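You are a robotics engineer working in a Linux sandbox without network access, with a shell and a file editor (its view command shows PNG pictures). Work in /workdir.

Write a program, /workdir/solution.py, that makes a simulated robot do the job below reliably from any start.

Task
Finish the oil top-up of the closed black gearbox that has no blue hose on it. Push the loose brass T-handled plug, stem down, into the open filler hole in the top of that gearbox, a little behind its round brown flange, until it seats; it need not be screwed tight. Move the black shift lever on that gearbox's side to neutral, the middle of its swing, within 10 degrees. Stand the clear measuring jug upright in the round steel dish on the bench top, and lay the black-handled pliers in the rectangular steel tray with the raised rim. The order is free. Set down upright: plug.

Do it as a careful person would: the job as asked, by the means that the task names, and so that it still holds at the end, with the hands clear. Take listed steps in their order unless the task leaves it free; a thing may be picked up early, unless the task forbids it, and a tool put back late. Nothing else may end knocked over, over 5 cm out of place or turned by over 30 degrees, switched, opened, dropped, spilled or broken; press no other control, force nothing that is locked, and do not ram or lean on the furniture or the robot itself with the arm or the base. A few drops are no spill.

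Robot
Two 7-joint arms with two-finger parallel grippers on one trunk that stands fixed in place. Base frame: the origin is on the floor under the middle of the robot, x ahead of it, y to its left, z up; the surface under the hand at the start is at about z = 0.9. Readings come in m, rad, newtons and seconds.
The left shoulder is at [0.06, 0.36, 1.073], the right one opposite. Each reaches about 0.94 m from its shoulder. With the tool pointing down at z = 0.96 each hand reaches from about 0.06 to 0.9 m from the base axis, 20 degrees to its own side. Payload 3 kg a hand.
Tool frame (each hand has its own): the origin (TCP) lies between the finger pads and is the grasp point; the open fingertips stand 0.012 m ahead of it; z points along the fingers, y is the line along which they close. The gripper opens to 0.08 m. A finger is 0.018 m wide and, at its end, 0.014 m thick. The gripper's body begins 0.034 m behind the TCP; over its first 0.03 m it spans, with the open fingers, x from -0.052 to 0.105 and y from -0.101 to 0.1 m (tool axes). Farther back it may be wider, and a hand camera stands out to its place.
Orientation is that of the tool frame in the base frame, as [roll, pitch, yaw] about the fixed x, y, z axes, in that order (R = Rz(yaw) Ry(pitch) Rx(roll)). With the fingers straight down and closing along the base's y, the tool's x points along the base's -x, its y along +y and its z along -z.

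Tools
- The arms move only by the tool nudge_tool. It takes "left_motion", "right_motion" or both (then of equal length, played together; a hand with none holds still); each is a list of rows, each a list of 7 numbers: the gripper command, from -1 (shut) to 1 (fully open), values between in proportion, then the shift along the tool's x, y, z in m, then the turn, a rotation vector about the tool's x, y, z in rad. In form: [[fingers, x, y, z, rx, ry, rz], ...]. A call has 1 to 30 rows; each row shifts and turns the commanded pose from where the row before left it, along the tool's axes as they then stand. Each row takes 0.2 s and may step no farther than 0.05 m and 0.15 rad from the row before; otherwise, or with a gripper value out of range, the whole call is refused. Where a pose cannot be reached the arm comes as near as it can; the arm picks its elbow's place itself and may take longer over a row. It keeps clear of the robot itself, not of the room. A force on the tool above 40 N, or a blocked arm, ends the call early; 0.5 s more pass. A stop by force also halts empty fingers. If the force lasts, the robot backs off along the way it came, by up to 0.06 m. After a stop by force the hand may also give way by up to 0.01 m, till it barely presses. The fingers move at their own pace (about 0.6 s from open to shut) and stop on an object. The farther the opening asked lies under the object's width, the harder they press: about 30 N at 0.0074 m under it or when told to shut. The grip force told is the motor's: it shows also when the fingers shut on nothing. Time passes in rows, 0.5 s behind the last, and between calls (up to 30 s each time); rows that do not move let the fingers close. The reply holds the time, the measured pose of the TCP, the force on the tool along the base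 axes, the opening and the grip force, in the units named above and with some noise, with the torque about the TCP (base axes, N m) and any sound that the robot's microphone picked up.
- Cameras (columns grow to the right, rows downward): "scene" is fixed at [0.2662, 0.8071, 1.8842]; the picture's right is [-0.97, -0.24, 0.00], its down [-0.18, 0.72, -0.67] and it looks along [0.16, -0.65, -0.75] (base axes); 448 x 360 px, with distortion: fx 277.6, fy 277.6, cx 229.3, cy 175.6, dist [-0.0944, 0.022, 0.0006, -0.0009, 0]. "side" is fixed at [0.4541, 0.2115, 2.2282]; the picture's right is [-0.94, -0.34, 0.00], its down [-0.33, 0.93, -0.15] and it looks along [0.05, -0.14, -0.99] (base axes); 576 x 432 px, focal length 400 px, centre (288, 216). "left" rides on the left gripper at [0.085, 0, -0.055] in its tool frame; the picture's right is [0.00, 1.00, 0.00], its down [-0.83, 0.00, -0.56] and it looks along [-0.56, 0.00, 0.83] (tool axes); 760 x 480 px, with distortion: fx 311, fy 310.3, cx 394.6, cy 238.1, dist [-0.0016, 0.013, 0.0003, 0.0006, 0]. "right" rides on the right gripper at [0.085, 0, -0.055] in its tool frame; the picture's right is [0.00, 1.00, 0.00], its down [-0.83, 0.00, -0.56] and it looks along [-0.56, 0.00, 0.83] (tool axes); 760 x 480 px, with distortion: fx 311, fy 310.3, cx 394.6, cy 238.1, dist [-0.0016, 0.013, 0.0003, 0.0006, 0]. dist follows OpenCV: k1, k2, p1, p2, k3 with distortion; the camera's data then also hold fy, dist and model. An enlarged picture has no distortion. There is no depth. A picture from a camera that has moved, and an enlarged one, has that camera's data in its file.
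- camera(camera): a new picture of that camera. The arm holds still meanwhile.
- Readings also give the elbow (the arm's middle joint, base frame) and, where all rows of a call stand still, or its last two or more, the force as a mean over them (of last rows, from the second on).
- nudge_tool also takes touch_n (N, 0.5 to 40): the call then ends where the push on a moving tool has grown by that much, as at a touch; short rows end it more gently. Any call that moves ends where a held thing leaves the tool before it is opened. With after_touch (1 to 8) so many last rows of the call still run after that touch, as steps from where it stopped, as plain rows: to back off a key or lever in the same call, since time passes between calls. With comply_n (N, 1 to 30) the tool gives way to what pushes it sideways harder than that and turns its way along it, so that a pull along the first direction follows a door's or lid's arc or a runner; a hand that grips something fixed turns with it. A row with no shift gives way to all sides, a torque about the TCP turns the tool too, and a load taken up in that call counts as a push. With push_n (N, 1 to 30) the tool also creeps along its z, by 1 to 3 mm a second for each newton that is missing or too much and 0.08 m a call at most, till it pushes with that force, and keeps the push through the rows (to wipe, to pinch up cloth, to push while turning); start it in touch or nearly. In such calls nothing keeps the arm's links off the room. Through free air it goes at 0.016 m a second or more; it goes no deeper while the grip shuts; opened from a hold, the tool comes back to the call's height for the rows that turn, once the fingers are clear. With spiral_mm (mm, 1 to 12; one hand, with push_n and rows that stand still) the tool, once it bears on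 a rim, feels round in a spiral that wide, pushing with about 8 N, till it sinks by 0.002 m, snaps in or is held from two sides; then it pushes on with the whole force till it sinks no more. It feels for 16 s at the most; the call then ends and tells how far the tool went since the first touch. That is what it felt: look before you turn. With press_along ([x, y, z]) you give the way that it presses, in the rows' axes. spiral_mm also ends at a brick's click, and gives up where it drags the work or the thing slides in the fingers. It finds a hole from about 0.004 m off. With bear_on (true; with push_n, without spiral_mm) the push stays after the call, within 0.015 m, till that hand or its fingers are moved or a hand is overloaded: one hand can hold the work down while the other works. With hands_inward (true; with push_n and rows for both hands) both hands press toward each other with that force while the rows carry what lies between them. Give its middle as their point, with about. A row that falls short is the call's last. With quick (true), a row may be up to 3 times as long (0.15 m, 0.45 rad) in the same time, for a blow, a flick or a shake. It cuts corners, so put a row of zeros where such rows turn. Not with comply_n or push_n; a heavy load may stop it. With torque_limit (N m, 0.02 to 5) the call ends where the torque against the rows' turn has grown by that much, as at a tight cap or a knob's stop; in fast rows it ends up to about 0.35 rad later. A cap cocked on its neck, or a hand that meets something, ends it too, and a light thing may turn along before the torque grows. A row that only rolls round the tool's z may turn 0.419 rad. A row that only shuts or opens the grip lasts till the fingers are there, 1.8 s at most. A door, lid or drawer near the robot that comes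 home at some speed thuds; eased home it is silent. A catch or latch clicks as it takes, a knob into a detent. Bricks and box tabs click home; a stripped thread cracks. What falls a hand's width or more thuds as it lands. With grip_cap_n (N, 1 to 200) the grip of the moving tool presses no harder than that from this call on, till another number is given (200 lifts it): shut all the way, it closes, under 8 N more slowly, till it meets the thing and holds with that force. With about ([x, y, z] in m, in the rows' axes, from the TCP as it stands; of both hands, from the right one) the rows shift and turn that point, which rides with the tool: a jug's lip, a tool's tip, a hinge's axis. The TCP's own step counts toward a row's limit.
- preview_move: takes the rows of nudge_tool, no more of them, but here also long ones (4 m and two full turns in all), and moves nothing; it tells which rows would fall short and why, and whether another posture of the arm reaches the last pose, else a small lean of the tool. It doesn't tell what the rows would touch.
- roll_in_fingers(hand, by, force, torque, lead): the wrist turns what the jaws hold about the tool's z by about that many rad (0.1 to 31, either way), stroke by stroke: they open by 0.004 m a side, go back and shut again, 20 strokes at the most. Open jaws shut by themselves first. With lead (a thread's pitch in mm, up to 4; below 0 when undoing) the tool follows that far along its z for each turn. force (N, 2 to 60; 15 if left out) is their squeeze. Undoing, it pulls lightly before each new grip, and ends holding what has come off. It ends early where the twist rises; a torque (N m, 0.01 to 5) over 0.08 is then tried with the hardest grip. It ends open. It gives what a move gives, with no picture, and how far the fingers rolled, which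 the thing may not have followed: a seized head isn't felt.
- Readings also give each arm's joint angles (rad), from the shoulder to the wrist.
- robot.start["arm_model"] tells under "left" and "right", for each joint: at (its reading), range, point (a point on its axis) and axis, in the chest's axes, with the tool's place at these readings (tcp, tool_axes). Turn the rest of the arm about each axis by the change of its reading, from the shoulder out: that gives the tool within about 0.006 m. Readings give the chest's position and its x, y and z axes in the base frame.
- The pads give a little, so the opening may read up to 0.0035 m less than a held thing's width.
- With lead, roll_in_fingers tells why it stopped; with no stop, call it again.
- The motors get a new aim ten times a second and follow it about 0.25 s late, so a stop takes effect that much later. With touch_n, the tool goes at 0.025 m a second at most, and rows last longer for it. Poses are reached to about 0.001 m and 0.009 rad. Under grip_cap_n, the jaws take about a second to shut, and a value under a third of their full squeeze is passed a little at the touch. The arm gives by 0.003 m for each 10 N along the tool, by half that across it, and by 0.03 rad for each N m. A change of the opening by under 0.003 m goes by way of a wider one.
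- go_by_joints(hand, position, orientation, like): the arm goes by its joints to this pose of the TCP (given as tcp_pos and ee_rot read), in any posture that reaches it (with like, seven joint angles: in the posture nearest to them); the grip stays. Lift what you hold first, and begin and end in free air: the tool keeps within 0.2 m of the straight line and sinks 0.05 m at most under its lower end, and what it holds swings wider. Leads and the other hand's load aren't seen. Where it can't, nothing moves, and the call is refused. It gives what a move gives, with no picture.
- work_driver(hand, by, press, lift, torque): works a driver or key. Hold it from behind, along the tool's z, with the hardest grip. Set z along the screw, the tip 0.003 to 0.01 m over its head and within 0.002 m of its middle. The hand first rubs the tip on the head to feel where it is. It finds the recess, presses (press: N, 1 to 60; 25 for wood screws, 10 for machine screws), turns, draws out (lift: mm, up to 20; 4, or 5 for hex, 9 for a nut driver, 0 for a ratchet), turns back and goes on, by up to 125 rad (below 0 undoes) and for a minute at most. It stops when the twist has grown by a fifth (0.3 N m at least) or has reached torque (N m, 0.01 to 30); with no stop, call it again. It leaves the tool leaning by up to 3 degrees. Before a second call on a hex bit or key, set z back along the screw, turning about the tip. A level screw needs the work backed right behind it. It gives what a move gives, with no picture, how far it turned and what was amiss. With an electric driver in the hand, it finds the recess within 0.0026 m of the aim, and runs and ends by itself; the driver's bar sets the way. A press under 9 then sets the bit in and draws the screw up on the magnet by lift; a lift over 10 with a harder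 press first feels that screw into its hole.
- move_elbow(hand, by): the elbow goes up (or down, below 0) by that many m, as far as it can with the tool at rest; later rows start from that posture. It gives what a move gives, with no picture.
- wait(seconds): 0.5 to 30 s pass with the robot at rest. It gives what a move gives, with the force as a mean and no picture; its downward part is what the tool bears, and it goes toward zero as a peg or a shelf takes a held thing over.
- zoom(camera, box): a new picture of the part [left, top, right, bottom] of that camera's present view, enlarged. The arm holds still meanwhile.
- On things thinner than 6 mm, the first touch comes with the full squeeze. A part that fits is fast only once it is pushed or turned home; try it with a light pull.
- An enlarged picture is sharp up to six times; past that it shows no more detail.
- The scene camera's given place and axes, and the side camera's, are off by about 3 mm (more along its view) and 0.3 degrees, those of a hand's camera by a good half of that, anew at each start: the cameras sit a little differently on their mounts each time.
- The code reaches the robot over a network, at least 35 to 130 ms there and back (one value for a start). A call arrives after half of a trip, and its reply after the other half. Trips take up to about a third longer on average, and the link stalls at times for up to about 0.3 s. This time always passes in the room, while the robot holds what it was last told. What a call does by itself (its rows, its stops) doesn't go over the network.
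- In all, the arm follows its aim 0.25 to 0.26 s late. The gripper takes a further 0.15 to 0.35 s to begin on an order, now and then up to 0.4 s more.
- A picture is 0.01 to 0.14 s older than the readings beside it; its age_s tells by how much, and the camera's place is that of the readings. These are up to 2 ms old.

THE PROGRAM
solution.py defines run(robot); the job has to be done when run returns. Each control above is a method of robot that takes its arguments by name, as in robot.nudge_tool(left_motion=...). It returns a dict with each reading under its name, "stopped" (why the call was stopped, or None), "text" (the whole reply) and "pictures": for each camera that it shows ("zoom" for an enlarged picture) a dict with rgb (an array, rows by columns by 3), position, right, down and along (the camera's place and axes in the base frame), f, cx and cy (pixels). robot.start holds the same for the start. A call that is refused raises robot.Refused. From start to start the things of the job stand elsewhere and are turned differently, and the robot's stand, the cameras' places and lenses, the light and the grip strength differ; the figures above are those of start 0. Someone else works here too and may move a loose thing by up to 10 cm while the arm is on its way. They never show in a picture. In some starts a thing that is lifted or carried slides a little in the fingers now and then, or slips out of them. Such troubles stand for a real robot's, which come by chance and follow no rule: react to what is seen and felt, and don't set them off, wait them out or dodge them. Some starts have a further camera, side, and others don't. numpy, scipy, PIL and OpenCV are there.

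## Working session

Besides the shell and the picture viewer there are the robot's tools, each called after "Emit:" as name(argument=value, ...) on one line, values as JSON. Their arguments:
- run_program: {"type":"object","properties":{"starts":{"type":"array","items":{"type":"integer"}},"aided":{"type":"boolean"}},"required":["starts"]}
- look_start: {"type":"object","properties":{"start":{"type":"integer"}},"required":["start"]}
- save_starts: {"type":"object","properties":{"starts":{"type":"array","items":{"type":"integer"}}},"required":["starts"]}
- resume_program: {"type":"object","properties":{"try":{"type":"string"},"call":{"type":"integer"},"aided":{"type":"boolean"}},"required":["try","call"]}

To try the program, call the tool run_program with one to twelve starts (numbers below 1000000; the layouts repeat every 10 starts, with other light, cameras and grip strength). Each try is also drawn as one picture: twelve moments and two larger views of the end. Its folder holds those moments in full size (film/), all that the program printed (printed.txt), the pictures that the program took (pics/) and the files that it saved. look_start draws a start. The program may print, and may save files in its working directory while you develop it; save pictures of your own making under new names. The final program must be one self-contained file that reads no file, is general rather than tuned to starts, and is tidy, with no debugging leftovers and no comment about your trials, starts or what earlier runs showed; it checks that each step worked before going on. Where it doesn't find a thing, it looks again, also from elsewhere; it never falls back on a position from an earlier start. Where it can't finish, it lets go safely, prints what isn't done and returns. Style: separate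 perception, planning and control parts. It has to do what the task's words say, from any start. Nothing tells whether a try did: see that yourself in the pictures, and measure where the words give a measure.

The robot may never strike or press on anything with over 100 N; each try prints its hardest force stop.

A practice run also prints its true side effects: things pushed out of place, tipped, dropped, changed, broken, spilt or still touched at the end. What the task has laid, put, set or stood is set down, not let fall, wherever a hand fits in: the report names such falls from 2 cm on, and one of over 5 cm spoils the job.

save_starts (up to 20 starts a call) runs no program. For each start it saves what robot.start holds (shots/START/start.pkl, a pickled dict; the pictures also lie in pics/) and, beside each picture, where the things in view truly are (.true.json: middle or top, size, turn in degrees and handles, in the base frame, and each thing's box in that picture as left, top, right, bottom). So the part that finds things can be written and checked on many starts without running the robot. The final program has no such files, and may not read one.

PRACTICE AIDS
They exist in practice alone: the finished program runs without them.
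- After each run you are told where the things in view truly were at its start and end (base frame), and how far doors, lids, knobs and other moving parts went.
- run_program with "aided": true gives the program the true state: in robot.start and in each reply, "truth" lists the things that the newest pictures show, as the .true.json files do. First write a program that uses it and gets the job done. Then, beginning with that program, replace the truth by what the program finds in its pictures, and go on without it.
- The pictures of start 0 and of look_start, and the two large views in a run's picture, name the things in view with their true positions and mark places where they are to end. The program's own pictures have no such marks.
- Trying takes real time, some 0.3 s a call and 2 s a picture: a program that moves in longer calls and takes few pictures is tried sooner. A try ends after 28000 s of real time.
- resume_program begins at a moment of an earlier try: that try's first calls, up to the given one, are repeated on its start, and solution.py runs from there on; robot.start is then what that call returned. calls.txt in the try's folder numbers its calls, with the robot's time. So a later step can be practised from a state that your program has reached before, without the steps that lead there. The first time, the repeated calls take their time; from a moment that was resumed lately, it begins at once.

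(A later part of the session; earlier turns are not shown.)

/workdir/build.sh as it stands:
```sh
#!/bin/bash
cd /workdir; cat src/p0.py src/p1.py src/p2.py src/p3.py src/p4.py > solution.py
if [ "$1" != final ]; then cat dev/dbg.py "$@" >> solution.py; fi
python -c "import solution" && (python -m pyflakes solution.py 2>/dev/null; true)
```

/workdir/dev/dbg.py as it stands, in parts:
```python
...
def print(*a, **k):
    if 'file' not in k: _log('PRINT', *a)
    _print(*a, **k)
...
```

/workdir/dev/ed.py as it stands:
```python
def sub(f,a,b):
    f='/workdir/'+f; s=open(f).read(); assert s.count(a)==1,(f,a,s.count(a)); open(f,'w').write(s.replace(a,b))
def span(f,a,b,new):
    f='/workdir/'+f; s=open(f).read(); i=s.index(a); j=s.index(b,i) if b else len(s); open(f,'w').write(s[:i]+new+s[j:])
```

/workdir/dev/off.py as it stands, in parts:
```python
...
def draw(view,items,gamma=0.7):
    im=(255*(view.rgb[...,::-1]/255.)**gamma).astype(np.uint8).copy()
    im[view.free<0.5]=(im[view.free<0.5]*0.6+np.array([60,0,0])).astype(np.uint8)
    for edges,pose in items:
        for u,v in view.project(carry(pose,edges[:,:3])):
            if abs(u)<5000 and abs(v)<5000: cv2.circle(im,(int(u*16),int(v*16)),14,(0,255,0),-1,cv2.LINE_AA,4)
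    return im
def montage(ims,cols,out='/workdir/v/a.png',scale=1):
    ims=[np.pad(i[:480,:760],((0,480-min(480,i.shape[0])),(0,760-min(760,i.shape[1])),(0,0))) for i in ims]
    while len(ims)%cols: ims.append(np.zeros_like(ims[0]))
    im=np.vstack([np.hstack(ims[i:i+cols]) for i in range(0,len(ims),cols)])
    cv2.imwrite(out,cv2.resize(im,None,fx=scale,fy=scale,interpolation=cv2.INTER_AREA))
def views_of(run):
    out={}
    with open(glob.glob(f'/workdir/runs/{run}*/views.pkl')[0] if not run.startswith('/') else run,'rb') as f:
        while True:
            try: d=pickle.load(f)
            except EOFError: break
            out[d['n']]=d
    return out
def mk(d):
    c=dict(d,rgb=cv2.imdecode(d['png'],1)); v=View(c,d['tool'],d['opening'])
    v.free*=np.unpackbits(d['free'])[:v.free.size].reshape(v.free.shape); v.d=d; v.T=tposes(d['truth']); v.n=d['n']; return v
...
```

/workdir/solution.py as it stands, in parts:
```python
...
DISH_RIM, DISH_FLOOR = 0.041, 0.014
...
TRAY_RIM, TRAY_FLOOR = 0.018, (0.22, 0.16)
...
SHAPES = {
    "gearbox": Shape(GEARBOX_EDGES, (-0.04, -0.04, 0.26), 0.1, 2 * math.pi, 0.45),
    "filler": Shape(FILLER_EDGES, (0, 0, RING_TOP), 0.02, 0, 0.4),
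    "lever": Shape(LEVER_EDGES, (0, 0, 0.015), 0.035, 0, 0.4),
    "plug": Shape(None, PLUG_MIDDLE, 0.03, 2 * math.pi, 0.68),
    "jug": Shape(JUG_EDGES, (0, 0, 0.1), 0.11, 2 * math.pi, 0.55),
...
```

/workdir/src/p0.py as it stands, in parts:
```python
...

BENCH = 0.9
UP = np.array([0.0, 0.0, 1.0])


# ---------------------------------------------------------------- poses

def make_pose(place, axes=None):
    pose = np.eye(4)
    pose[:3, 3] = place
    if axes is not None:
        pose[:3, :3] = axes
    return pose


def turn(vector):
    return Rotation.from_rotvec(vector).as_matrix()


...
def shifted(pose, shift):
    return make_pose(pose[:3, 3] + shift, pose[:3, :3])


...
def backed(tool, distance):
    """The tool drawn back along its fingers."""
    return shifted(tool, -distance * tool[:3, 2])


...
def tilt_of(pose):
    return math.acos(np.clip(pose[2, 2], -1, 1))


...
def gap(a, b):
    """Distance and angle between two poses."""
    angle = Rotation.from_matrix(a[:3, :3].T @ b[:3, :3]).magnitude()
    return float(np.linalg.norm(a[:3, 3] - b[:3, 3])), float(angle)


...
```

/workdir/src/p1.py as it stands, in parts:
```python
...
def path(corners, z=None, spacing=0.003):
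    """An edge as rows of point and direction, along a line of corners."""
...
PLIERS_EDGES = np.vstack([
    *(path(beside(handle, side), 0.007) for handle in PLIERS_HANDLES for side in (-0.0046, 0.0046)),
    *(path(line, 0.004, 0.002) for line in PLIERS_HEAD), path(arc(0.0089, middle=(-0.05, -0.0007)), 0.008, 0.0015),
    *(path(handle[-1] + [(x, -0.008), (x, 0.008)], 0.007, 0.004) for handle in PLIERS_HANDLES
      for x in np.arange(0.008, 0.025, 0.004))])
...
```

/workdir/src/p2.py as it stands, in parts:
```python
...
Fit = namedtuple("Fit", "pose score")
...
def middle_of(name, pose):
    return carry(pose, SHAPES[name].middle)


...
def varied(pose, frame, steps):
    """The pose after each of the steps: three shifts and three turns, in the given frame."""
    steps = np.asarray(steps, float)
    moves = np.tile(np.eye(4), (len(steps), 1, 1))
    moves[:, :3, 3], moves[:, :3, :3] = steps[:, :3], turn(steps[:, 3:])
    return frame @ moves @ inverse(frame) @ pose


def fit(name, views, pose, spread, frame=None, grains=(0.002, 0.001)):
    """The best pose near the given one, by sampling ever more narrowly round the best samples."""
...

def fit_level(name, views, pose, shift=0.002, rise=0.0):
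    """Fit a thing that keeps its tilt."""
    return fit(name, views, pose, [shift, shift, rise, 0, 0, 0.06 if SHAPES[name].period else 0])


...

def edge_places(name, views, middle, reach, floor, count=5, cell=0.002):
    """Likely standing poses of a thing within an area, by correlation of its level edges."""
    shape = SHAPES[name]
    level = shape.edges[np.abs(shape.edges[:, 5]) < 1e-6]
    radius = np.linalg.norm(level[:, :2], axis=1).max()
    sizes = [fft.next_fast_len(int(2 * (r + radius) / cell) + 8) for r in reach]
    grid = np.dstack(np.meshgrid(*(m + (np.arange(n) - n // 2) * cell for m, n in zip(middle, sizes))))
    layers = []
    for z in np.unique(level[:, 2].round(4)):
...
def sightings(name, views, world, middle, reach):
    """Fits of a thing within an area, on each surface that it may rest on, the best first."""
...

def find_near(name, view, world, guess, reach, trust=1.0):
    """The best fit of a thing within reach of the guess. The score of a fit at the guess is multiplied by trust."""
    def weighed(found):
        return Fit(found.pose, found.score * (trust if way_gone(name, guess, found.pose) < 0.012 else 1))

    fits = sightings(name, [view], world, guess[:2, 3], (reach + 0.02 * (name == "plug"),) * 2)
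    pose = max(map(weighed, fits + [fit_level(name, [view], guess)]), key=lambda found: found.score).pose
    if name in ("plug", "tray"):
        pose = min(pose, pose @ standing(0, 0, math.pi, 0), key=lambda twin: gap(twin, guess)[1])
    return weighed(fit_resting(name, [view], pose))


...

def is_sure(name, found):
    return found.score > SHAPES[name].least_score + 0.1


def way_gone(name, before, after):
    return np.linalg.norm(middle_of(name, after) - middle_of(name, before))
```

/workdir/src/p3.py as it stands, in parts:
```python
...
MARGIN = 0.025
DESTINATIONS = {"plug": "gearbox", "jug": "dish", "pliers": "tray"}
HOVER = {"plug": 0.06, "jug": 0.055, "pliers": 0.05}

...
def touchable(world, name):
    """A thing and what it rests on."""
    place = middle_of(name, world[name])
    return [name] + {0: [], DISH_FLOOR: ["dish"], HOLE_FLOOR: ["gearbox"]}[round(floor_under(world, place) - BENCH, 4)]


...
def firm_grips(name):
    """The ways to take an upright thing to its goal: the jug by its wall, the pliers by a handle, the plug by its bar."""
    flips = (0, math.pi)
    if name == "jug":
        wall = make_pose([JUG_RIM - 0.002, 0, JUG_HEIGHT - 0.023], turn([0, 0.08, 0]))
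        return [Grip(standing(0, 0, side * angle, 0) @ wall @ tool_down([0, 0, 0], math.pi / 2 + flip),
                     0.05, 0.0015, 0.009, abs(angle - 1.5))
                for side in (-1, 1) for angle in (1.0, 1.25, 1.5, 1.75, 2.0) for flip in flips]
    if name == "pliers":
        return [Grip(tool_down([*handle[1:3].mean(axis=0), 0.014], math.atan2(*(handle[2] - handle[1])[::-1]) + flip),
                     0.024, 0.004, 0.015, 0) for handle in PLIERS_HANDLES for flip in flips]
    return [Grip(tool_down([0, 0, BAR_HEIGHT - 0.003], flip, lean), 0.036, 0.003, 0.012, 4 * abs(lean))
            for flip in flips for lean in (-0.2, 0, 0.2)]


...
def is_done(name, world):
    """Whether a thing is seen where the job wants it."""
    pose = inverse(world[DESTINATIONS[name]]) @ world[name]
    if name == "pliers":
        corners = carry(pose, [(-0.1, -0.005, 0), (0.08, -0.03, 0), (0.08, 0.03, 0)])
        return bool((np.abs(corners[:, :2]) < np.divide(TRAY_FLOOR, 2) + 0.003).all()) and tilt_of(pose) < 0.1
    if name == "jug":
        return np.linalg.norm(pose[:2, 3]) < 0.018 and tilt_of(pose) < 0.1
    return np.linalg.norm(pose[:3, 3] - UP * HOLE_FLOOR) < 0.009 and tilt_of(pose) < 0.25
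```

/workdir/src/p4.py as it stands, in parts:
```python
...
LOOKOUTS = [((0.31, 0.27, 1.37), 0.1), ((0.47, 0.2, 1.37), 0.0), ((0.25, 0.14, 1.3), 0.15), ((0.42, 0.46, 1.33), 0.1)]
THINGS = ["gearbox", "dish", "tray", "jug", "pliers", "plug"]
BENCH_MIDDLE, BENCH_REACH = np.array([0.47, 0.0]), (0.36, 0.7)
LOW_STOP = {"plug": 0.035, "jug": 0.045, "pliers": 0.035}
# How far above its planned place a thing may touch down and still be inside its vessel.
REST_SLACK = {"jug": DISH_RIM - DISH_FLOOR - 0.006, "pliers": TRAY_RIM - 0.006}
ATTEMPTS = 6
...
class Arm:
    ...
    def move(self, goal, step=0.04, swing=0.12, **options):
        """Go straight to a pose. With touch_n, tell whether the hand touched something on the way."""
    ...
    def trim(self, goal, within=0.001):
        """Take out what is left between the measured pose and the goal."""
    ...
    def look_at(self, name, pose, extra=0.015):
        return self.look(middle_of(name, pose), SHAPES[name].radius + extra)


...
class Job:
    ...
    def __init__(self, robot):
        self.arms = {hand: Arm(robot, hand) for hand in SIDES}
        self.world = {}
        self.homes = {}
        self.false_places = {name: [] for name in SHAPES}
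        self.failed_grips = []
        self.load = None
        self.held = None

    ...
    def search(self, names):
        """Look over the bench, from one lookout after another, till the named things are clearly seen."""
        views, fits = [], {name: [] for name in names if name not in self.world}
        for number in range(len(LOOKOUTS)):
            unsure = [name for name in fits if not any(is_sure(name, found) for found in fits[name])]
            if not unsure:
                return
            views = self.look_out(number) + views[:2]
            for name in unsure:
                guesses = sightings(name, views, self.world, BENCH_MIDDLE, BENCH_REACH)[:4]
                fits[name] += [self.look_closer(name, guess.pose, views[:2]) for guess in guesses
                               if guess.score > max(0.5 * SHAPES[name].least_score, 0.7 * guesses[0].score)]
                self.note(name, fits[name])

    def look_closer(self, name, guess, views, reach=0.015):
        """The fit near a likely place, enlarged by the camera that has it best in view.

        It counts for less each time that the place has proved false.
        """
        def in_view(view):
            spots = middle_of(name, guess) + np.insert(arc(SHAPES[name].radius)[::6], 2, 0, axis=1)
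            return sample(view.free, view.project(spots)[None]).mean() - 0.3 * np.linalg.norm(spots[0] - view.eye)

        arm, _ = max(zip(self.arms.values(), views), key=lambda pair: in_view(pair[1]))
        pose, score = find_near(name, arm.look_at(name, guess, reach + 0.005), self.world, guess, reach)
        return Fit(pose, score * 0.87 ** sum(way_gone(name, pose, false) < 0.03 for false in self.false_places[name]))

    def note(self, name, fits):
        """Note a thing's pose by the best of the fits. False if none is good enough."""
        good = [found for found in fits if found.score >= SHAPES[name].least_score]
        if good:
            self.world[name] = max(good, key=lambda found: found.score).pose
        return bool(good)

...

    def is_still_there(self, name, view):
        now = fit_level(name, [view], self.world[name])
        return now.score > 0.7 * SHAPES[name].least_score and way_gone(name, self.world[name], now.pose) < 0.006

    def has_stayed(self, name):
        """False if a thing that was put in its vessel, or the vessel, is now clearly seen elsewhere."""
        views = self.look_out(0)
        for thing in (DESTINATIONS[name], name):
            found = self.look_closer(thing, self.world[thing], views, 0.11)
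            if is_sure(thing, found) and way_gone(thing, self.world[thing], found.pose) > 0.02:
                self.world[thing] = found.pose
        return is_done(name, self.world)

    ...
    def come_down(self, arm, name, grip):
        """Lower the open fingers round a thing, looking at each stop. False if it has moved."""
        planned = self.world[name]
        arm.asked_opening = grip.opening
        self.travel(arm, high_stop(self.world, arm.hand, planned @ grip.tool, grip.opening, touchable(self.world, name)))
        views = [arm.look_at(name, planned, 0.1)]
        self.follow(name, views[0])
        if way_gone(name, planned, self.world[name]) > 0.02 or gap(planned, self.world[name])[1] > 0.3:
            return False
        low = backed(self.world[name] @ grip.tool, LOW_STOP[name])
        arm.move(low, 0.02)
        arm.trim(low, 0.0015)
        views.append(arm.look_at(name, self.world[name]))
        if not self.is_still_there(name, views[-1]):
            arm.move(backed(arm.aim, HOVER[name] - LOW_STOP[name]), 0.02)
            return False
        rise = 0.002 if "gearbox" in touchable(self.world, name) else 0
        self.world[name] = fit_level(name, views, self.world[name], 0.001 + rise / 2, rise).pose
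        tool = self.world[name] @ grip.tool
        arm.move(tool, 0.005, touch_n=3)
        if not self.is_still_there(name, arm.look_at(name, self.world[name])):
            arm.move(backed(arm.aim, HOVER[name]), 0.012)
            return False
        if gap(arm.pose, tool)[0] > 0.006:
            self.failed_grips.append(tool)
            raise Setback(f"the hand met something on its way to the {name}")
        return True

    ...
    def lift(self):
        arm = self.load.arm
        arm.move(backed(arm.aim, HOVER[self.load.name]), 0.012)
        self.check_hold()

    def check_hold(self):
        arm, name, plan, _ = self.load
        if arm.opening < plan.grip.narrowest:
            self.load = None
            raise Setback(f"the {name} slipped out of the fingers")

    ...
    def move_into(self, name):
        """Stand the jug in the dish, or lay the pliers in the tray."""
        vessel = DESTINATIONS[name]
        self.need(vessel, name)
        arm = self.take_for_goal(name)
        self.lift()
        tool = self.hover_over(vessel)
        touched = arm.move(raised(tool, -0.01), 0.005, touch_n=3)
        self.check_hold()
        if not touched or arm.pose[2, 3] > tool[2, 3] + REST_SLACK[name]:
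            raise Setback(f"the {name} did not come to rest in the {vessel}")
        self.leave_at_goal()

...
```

```bash
cd /workdir/dev; sed -n '/^\[364/,/^\[470/p' ../runs/021_start53/log.txt | grep -v " jug \|mv . [0-9]*  \[" | cut -c1-150 | grep "PRINT\|touch\|grip_cap\|fit \[[0-9]*, " | head -30; cat > w10.py <<'E'
from off import *
V=views_of('021_start53'); ims=[]
for n in (322,329,344,356,359,352):
    v=mk(V[n]); T=v.T['pliers']; best=None
    L=fit_level('pliers',[v],T)
    for roll in (-0.26,0,0.26):
      for pitch in (-0.1,0,0.1):
        P=T@make_pose([0,0,0.004+abs(roll)*0.02+abs(pitch)*0.05],turn([roll,pitch,0]))
        f=fit('pliers',[v],P,[0.004]*3+[0.06]*3,grains=(0.004,0.002,0.001))
        if best is None or f.score>best.score: best=f
    print(n,round(L.score,2),round(best.score,2),best.pose[:3,3],np.degrees(Rotation.from_matrix(best.pose[:3,:3]).as_euler('xyz')),v.d['truth']['circlip pliers'])
    ims.append(draw(v,[(PLIERS_EDGES,best.pose)]))
montage(ims,3,scale=0.8)
E
python w10.py
```

```text
[379 524.0]   fit [376, 379] 0.40 pliers (0.5192,0.2078,0.9000) y78 t0 err[ -6.9 -13.1   2. ] -2
[380 525.7]    mv l 8 {'touch_n': 3} [0.5403 0.2146 0.9366] w 0.024 j7 -1.391 STOP touch 
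[381 525.7] PRINT pliers: the hand met something on its way to the pliers
[382 527.0]    mv l 1 {'grip_cap_n': 200} [0.5399 0.215  0.937 ] w 0.0387 j7 -1.393  
[383 529.6]    mv l 10 {'touch_n': 8} [0.5396 0.2146 0.982 ] w 0.039 j7 -1.426  
[386 538.0]    mv l 1 {'grip_cap_n': 200} [0.3079 0.2709 1.3697] w 0.08 j7 0.559  
[418 586.5]   fit [415, 418] 0.45 pliers (0.5147,0.2172,0.9000) y79 t0 err[-2.5 -5.7  2. ] -1
[419 588.9]    mv l 8 {'touch_n': 3} [0.5367 0.2209 0.9138] w 0.0237 j7 -1.136  
[447 610.7]   fit [444, 447] 0.58 pliers (0.5158,0.2182,0.9103) y78 t24 err[-2.4 -4.7 12.3] -1
[448 612.8]    mv l 7 {'touch_n': 3} [0.5015 0.2311 0.9324] w 0.0236 j7 -0.824  
[450 614.3]    mv l 1 {'grip_cap_n': 200} [0.5015 0.2313 0.9321] w 0.0092 j7 -0.822  
[454 621.2]    mv l 13 {'touch_n': 3} [0.586  0.2525 0.9211] w 0.0091 j7 -0.918  
[455 622.3]    mv l 1 {'grip_cap_n': 200} [0.586  0.2525 0.9223] w 0.0234 j7 -0.92  
[465 629.7]   fit [462, 465] 0.59 pliers (0.6020,0.2437,0.9000) y75 t0 err[1.3 1.1 0. ] -2
[466 632.0]    mv l 8 {'touch_n': 3} [0.5838 0.2598 0.9135] w 0.0238 j7 -0.84  
[468 633.7]    mv l 1 {'grip_cap_n': 200} [0.5837 0.2598 0.9135] w 0.0091 j7 -0.841  
[476 642.8]    mv l 13 {'touch_n': 3} [0.3889 0.2065 0.9178] w 0.0091 j7 -0.253 STOP touch 
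[477 644.0]    mv l 1 {'grip_cap_n': 200} [0.3897 0.2057 0.9178] w 0.0245 j7 -0.253  
[483 653.0]    mv l 1 {'grip_cap_n': 200} [0.3081 0.2702 1.3683] w 0.0796 j7 0.668  
[512 694.0]   fit [509, 512] 0.90 plug (0.4389,0.0015,0.8996) y-91 t0 err[-1.1  1.5 -0.4] -1
[513 696.5]    mv r 8 {'touch_n': 3} [0.4392 0.0006 0.9309] w 0.0363 j7 -0.761  
[515 697.8]    mv r 1 {'grip_cap_n': 200} [0.4392 0.0006 0.9309] w 0.0074 j7 -0.761  
[519 701.5]    mv r 1 {'grip_cap_n': 200} [0.4394 0.0007 1.006 ] w 0.0113 j7 -0.791  
[521 703.8]    mv r 1 {'grip_cap_n': 200} [0.4394 0.0007 1.006 ] w 0.0 j7 -0.791  
[521 703.8] PRINT plug: the plug slipped out of the fingers
[522 704.9]    mv r 1 {'grip_cap_n': 200} [0.4394 0.0006 1.006 ] w 0.0252 j7 -0.791  
[523 707.3]    mv r 9 {'touch_n': 8} [0.4403 0.0018 1.05  ] w 0.0252 j7 -0.801  
[526 714.2]    mv r 1 {'grip_cap_n': 200} [ 0.3074 -0.2723  1.3693] w 0.0797 j7 0.293  
[559 764.2]   fit [556, 559] 0.91 plug (0.4384,0.0014,0.8996) y-91 t0 err[-1.6  1.4 -0.4] -1
[560 766.6]    mv r 8 {'touch_n': 3} [0.437  0.0002 0.9289] w 0.0364 j7 -0.777  
322 0.54 0.62 [0.5251 0.219  0.9091] [-11.1873   5.7256  79.0889] {'name': 'circlip pliers', 'centre': [0.541, 0.211, 0.914], 'size': [0.18, 0.054, 0.014], 'yaw': -94.0, 'tilt': 15, 'foot_top_z': [0.897, 0.932]}
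329 0.49 0.66 [0.5318 0.2251 0.9039] [ 5.2822 -0.7431 85.5892] {'name': 'circlip pliers', 'centre': [0.541, 0.211, 0.914], 'size': [0.18, 0.054, 0.014], 'yaw': -94.0, 'tilt': 15, 'foot_top_z': [0.897, 0.932]}
344 0.43 0.68 [0.5285 0.2166 0.9134] [27.9873 -1.2111 75.8847] {'name': 'circlip pliers', 'centre': [0.541, 0.211, 0.914], 'size': [0.18, 0.054, 0.014], 'yaw': -94.0, 'tilt': 15, 'foot_top_z': [0.897, 0.932]}
356 0.34 0.67 [0.5265 0.2208 0.915 ] [12.3192  2.7303 78.5869] {'name': 'circlip pliers', 'centre': [0.539, 0.211, 0.915], 'size': [0.18, 0.054, 0.014], 'yaw': -94.0, 'tilt': 16, 'foot_top_z': [0.896, 0.933]}
359 0.51 0.66 [0.5265 0.2231 0.9164] [ 8.5067  0.5221 76.6862] {'name': 'circlip pliers', 'centre': [0.539, 0.211, 0.915], 'size': [0.18, 0.054, 0.014], 'yaw': -94.0, 'tilt': 16, 'foot_top_z': [0.896, 0.933]}
352 0.45 0.76 [0.522  0.2158 0.9115] [16.7415  2.5113 79.009 ] {'name': 'circlip pliers', 'centre': [0.539, 0.211, 0.915], 'size': [0.18, 0.054, 0.014], 'yaw': -94.0, 'tilt': 15, 'foot_top_z': [0.896, 0.933]}
```

View /workdir/v/a.png

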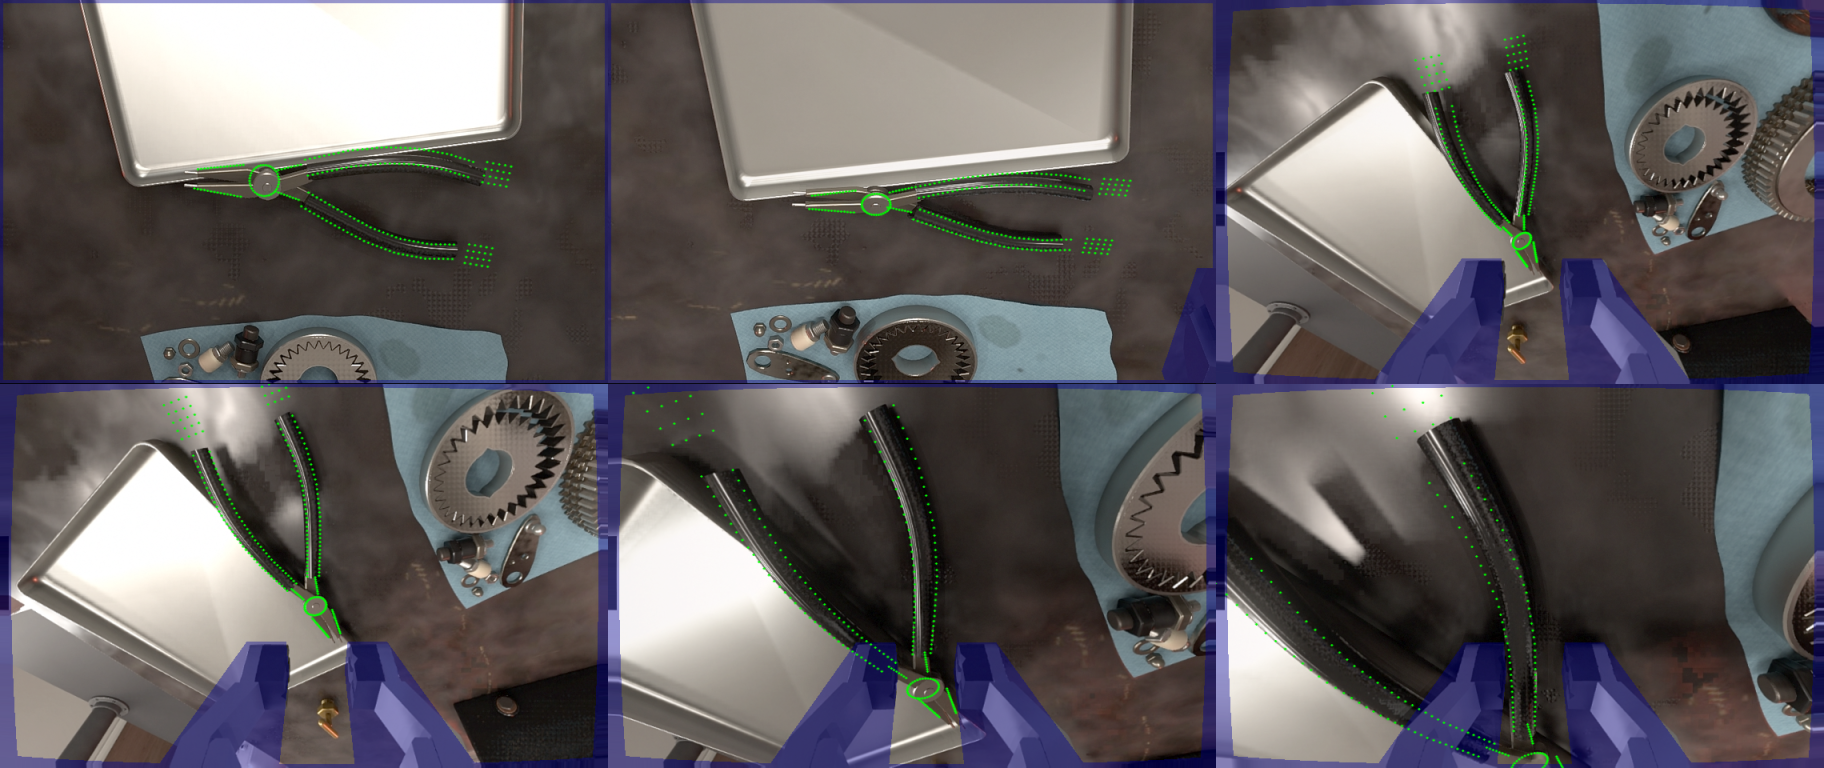

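```bash
cd /workdir/dev; cat > w11.py <<'E'
from off import *
import os,re
def lean(name,views,level):
    mid=middle_of(name,level.pose); ray=views[-1].eye-mid; ray/=ray[2]
    fr=make_pose(mid,level.pose[:3,:3])
    starts=[level.pose]+[shifted(p,ray*0.01) for p in varied(level.pose,fr,[(0,0,0,rx,ry,0) for rx,ry in ((0.25,0),(-0.25,0),(0,0.1),(0,-0.1))])]
    return max((fit(name,views,p,[0.004]*3+[0.08]*3,grains=(0.004,0.002,0.001)) for p in starts),key=lambda f:f.score)
for r in sorted(os.listdir('/workdir/runs')):
    if not os.path.exists(f'/workdir/runs/{r}/views.pkl') or int(r[:3])<20: continue
    V=views_of(f'/workdir/runs/{r}/views.pkl')
    pairs=[(int(m[1]),int(m[2]),m[3]) for m in (re.search(r'fit \[(\d+), (\d+)\] [\d.]+ (pliers|jug)',l) for l in open(f'/workdir/runs/{r}/log.txt')) if m]
    if r=='021_start53': pairs+=[(356,359,'pliers'),(363,366,'pliers')]
    for a,b,name in pairs:
        if b not in V: continue
        vs=[mk(V[a]),mk(V[b])]; P=V[b]['world'][name]; t=time.time()
        L=fit_level(name,vs,P); f=lean(name,vs,L); T=vs[1].T[name]
        tr=V[b]['truth']['circlip pliers' if name=='pliers' else 'measuring jug']
        print(r,a,b,name,f'{L.score:.2f} {f.score:.2f} gain {f.score-L.score:.2f}',np.round(1e3*(f.pose[:3,3]-T[:3,3])),np.degrees(Rotation.from_matrix(f.pose[:3,:3]).as_euler('xyz')).round(),tr['tilt'],f'{time.time()-t:.1f}s',flush=True)
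E
python w11.py
```

```text
020_start28 38 41 jug 0.63 0.92 gain 0.28 [ 1. -2. -3.] [  1.  -1. 169.] 0 0.4s
020_start28 60 63 pliers 0.59 0.65 gain 0.06 [-1.  1. -4.] [-2.  3. 84.] 0 0.5s
020_start34 42 44 jug 0.60 0.80 gain 0.20 [-2.  3.  2.] [ 1.  1. -4.] 0 0.4s
020_start34 64 67 pliers 0.68 0.70 gain 0.01 [ 4.  1. -2.] [-1.  2. 82.] 0 0.5s
020_start34 90 92 pliers 0.58 0.62 gain 0.04 [ 0.  2. -3.] [ 7.  3. 77.] 0 0.5s
020_start41 38 41 jug 0.70 0.80 gain 0.09 [-1. -3. -1.] [ -1.  -1. -89.] 0 0.4s
020_start41 61 64 pliers 0.66 0.71 gain 0.05 [ 1.  3. -4.] [-1.  2. 82.] 0 0.5s
020_start42 39 42 jug 0.52 0.57 gain 0.05 [ 2.  0. -2.] [-0. -1. -9.] 0 0.5s
020_start42 61 63 pliers 0.47 0.49 gain 0.02 [ 3.  4. -2.] [-9.  0. 81.] 0 0.5s
020_start42 83 85 pliers 0.47 0.52 gain 0.05 [-0. -3. -3.] [-1. -7. 81.] 0 0.6s
020_start43 31 33 jug 0.80 0.85 gain 0.05 [-1. -1. -0.] [ 0.  0. 69.] 0 0.4s
020_start43 53 55 pliers 0.57 0.53 gain -0.04 [ 3. -2. -0.] [-7. -1. 81.] 0 0.6s
020_start46 40 42 jug 0.79 0.84 gain 0.05 [ 1. -0. -1.] [ -0.  -1. -90.] 0 0.4s
020_start46 93 96 pliers 0.60 0.65 gain 0.05 [0. 4. 1.] [-1.  4. 50.] 0 0.5s
021_start50 37 39 jug 0.83 0.88 gain 0.05 [-3. -1. -1.] [  -0.   -1. -129.] 0 0.4s
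021_start50 59 61 jug 0.82 0.86 gain 0.05 [-3. -1. -1.] [  -0.   -1. -127.] 0 0.4s
021_start50 80 83 pliers 0.55 0.50 gain -0.05 [4. 1. 0.] [-7. -3. 77.] 0 0.6s
021_start50 109 112 pliers 0.67 0.68 gain 0.01 [-0. -2. -7.] [-7. -0. 93.] 0 0.6s
021_start51 40 42 jug 0.77 0.80 gain 0.02 [ 0. -1.  0.] [  0.  -0. -89.] 0 0.4s
021_start51 204 207 pliers 0.73 0.78 gain 0.04 [-0.  2.  3.] [  3.   0. 105.] 0 0.5s
021_start51 247 250 pliers 0.83 0.96 gain 0.12 [-0.  1.  3.] [-2.  2. 23.] 0 0.5s
021_start52 49 51 jug 0.55 0.63 gain 0.08 [-3. -1.  2.] [-1. -0. -7.] 0 0.4s
021_start52 70 73 jug 0.60 0.79 gain 0.18 [2. 0. 2.] [ 0. -0. -3.] 0 0.4s
021_start52 93 96 pliers 0.53 0.49 gain -0.05 [ 0. -6. -3.] [-3. -3. 80.] 0 0.6s
021_start52 119 121 pliers 0.75 0.81 gain 0.05 [ 0.  2. -3.] [  1.   3. 174.] 0 0.6s
021_start53 30 33 jug 0.75 0.77 gain 0.02 [-1.  0.  0.] [ 1.  1. 69.] 0 0.4s
021_start53 206 209 pliers 0.48 0.54 gain 0.06 [ 2.  0. -1.] [-5. -1. 80.] 0 0.6s
021_start53 347 350 pliers 0.44 0.63 gain 0.19 [ 2.  1. 20.] [ 0. -1. 77.] 15 0.6s
021_start53 376 379 pliers 0.40 0.55 gain 0.15 [-0. -0. 18.] [-0.  2. 79.] 16 0.6s
021_start53 415 418 pliers 0.45 0.50 gain 0.05 [-1. -2.  3.] [ 4.  2. 80.] 18 0.6s
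021_start53 444 447 pliers 0.58 0.65 gain 0.07 [-2.  1. 16.] [21.  7. 81.] 18 0.6s
021_start53 462 465 pliers 0.60 0.70 gain 0.10 [-0.  8.  6.] [-1. -1. 76.] 1 0.6s
021_start53 356 359 pliers 0.41 0.61 gain 0.20 [ 1.  1. 18.] [ 9.  3. 79.] 16 0.6s
021_start53 363 366 pliers 0.41 0.53 gain 0.12 [ 1.  2. 18.] [ 3. -3. 76.] 16 0.6s
021_start55 38 41 jug 0.78 0.87 gain 0.10 [-2.  1. -1.] [ 0.  0. 97.] 0 0.4s
021_start55 95 98 jug 0.78 0.79 gain 0.01 [-2.  1. -1.] [  0.  -0. 100.] 0 0.4s
021_start55 125 127 jug 0.68 0.78 gain 0.09 [-1.  1. -1.] [  0.  -0. 102.] 0 0.4s
021_start55 146 149 pliers 0.57 0.52 gain -0.05 [ 1. -4. -3.] [ 1. -2. 80.] 0 0.6s
021_start55 172 174 pliers 0.63 0.77 gain 0.14 [ 1.  1. -1.] [-5.  1. 96.] 0 0.6s
021_start55 181 183 pliers 0.62 0.78 gain 0.16 [ 1.  1. -2.] [-6.  1. 96.] 0 0.6s
```

```bash
cd /workdir/dev; cat > e3.py <<'E'
from ed import *
span('src/p2.py','def fit_level(','def edge_places','''def best_of(fits):
    return max(fits, key=lambda found: found.score)


def fit_level(name, views, pose, rise=0.0):
    """Fit a thing that keeps its tilt."""
    return fit(name, views, pose, [0.002, 0.002, rise, 0, 0, 0.06 if SHAPES[name].period else 0])


def fit_resting(name, views, pose, rise=0.0):
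    """Fit a thing that rests level on its floor, unless it clearly lies or leans on something."""
    level = fit_level(name, views, pose, rise)
    if name not in DESTINATIONS:
        return level
    sight = views[-1].eye - middle_of(name, level.pose)
    free = best_of(fit(name, views, shifted(level.pose, sight * height / sight[2]), [0.004] * 3 + [0.1] * 3,
                       grains=(0.004, 0.002, 0.001)) for height in (0, 0.01, 0.02))
    distance, angle = gap(free.pose, level.pose)
    return free if free.score > level.score + 0.12 and (distance > 0.008 or angle > 0.06) else level


''')
sub('src/p2.py','''    pose = max(map(weighed, fits + [fit_level(name, [view], guess)]), key=lambda found: found.score).pose''','''    pose = best_of(map(weighed, fits + [fit_level(name, [view], guess)])).pose''')
sub('src/p2.py','''def find_near(''','''def likely_places(name, views, world, last_seen):
    """The poses worth a closer look: the best on the whole bench, and the best near the last known place."""
    fits = sightings(name, views, world, BENCH_MIDDLE, BENCH_REACH)[:4]
    fits = [found for found in fits if found.score > max(0.5 * SHAPES[name].least_score, 0.7 * fits[0].score)]
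    if last_seen is not None:
        fits += sightings(name, views, world, last_seen[:2, 3], (0.12, 0.12))[:2]
    return [found.pose for found in fits]


def find_near(''')
sub('src/p3.py','''DESTINATIONS = {"plug": "gearbox", "jug": "dish", "pliers": "tray"}
''','')
sub('src/p0.py','''BENCH = 0.9
UP = np.array([0.0, 0.0, 1.0])
''','''UP = np.array([0.0, 0.0, 1.0])
BENCH = 0.9
BENCH_MIDDLE, BENCH_REACH = np.array([0.47, 0.0]), (0.36, 0.7)
THINGS = ["gearbox", "dish", "tray", "jug", "pliers", "plug"]
DESTINATIONS = {"plug": "gearbox", "jug": "dish", "pliers": "tray"}
''')
sub('src/p4.py','''THINGS = ["gearbox", "dish", "tray", "jug", "pliers", "plug"]
BENCH_MIDDLE, BENCH_REACH = np.array([0.47, 0.0]), (0.36, 0.7)
''','')
sub('src/p4.py','''REST_SLACK = {"jug": DISH_RIM - DISH_FLOOR - 0.006, "pliers": TRAY_RIM - 0.006}''','''REST_SLACK = 0.021''')
sub('src/p4.py','REST_SLACK[name]:\n','REST_SLACK:\n            self.lift()\n')
span('src/p4.py','''                guesses = sightings(name, views, self.world, BENCH''','''                self.note(name, fits[name])''','''                fits[name] += [self.look_closer(name, guess, views[:2])
                               for guess in likely_places(name, views, self.world, self.last_seen.get(name))]
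''')
sub('src/p4.py','''        It counts for less each time that the place has proved false.''','''        It counts for less far from the last known place, and each time that its place has proved false.''')
sub('src/p4.py','''        return Fit(pose, score * 0.87 ** sum(way_gone(name, pose, false) < 0.03 for false in self.false_places[name]))''','''        doubts = [way_gone(name, pose, false) < 0.03 for false in self.false_places[name]]
        doubts.append(way_gone(name, pose, self.last_seen.get(name, pose)) > 0.2 and name != "plug")
        return Fit(pose, score * 0.87 ** sum(doubts))''')
sub('src/p4.py','''            self.world[name] = max(good, key=lambda found: found.score).pose''','''            self.world[name] = best_of(good).pose''')
sub('src/p4.py','''        self.homes = {}
''','''        self.homes = {}
        self.last_seen = {}
''')
sub('src/p4.py','''        arm, name, plan, _ = self.load
        if arm.opening < plan.grip.narrowest:''','''        arm, name, plan, _ = self.load
        self.last_seen[name] = arm.pose @ self.held
        if arm.opening < plan.grip.narrowest:''')
span('src/p4.py','''        low = backed(self.world[name] @ grip.tool, LOW_STOP[name])''','''        arm.move(tool, 0.005, touch_n=3)
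        if not self.is_still''','''        arm.move(backed(self.world[name] @ grip.tool, LOW_STOP[name]), 0.02)
        views.append(arm.look_at(name, self.world[name]))
        rise = 0.002 if "gearbox" in touchable(self.world, name) else 0
        self.world[name] = fit_resting(name, views, self.world[name], rise).pose
        if not self.is_still_there(name, views[-1]):
            arm.move(backed(arm.aim, HOVER[name] - LOW_STOP[name]), 0.02)
            return False
        tool = self.world[name] @ grip.tool
        arm.trim(backed(tool, LOW_STOP[name]), 0.0015)
''')
sub('src/p3.py','BAR_HEIGHT - 0.003], flip','BAR_HEIGHT - 0.0015], flip')
sub('src/p3.py','''+ 0.003).all()) and tilt_of(pose) < 0.1''','''+ 0.003).all()) and tilt_of(pose) < 0.25''')
E
python e3.py; cd ..; ./build.sh; sed -n '/def come_down/,/def close_on/p' solution.py
```

```text
    def come_down(self, arm, name, grip):
        """Lower the open fingers round a thing, looking at each stop. False if it has moved."""
        planned = self.world[name]
        arm.asked_opening = grip.opening
        self.travel(arm, high_stop(self.world, arm.hand, planned @ grip.tool, grip.opening, touchable(self.world, name)))
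        views = [arm.look_at(name, planned, 0.1)]
        self.follow(name, views[0])
        if way_gone(name, planned, self.world[name]) > 0.02 or gap(planned, self.world[name])[1] > 0.3:
            return False
        arm.move(backed(self.world[name] @ grip.tool, LOW_STOP[name]), 0.02)
        views.append(arm.look_at(name, self.world[name]))
        rise = 0.002 if "gearbox" in touchable(self.world, name) else 0
        self.world[name] = fit_resting(name, views, self.world[name], rise).pose
        if not self.is_still_there(name, views[-1]):
            arm.move(backed(arm.aim, HOVER[name] - LOW_STOP[name]), 0.02)
            return False
        tool = self.world[name] @ grip.tool
        arm.trim(backed(tool, LOW_STOP[name]), 0.0015)
        arm.move(tool, 0.005, touch_n=3)
        if not self.is_still_there(name, arm.look_at(name, self.world[name])):
            arm.move(backed(arm.aim, HOVER[name]), 0.012)
            return False
        if gap(arm.pose, tool)[0] > 0.006:
            self.failed_grips.append(tool)
            raise Setback(f"the hand met something on its way to the {name}")
        return True

    def close_on(self, arm, name, plan, squeeze):
```

```bash
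cd /workdir/dev; cat > e4.py <<'E'
from ed import *
span('src/p4.py','    def is_still_there(','    def has_stayed','')
sub('src/p2.py','def is_sure(','''def is_at(name, view, pose):
    """Whether a view shows the thing at this pose."""
    found = fit_level(name, [view], pose)
    return found.score > 0.7 * SHAPES[name].least_score and way_gone(name, pose, found.pose) < 0.006


def is_sure(''')
span('src/p4.py','''        self.world[name] = fit_resting(name, views, self.world[name], rise).pose''','''            arm.move(backed(arm.aim, HOVER[name]), 0.012)
            return False
        if gap(arm.pose''','''        pose = fit_resting(name, views, self.world[name], rise).pose
        if not is_at(name, views[-1], pose):
            arm.move(backed(arm.aim, HOVER[name] - LOW_STOP[name]), 0.02)
            return False
        self.world[name], tool = pose, pose @ grip.tool
        arm.trim(backed(tool, LOW_STOP[name]), 0.0015)
        arm.move(tool, 0.005, touch_n=3)
        if not is_at(name, arm.look_at(name, pose), pose):
''')
E
python e4.py; cd ..; ./build.sh
```

```text
(no output)
```

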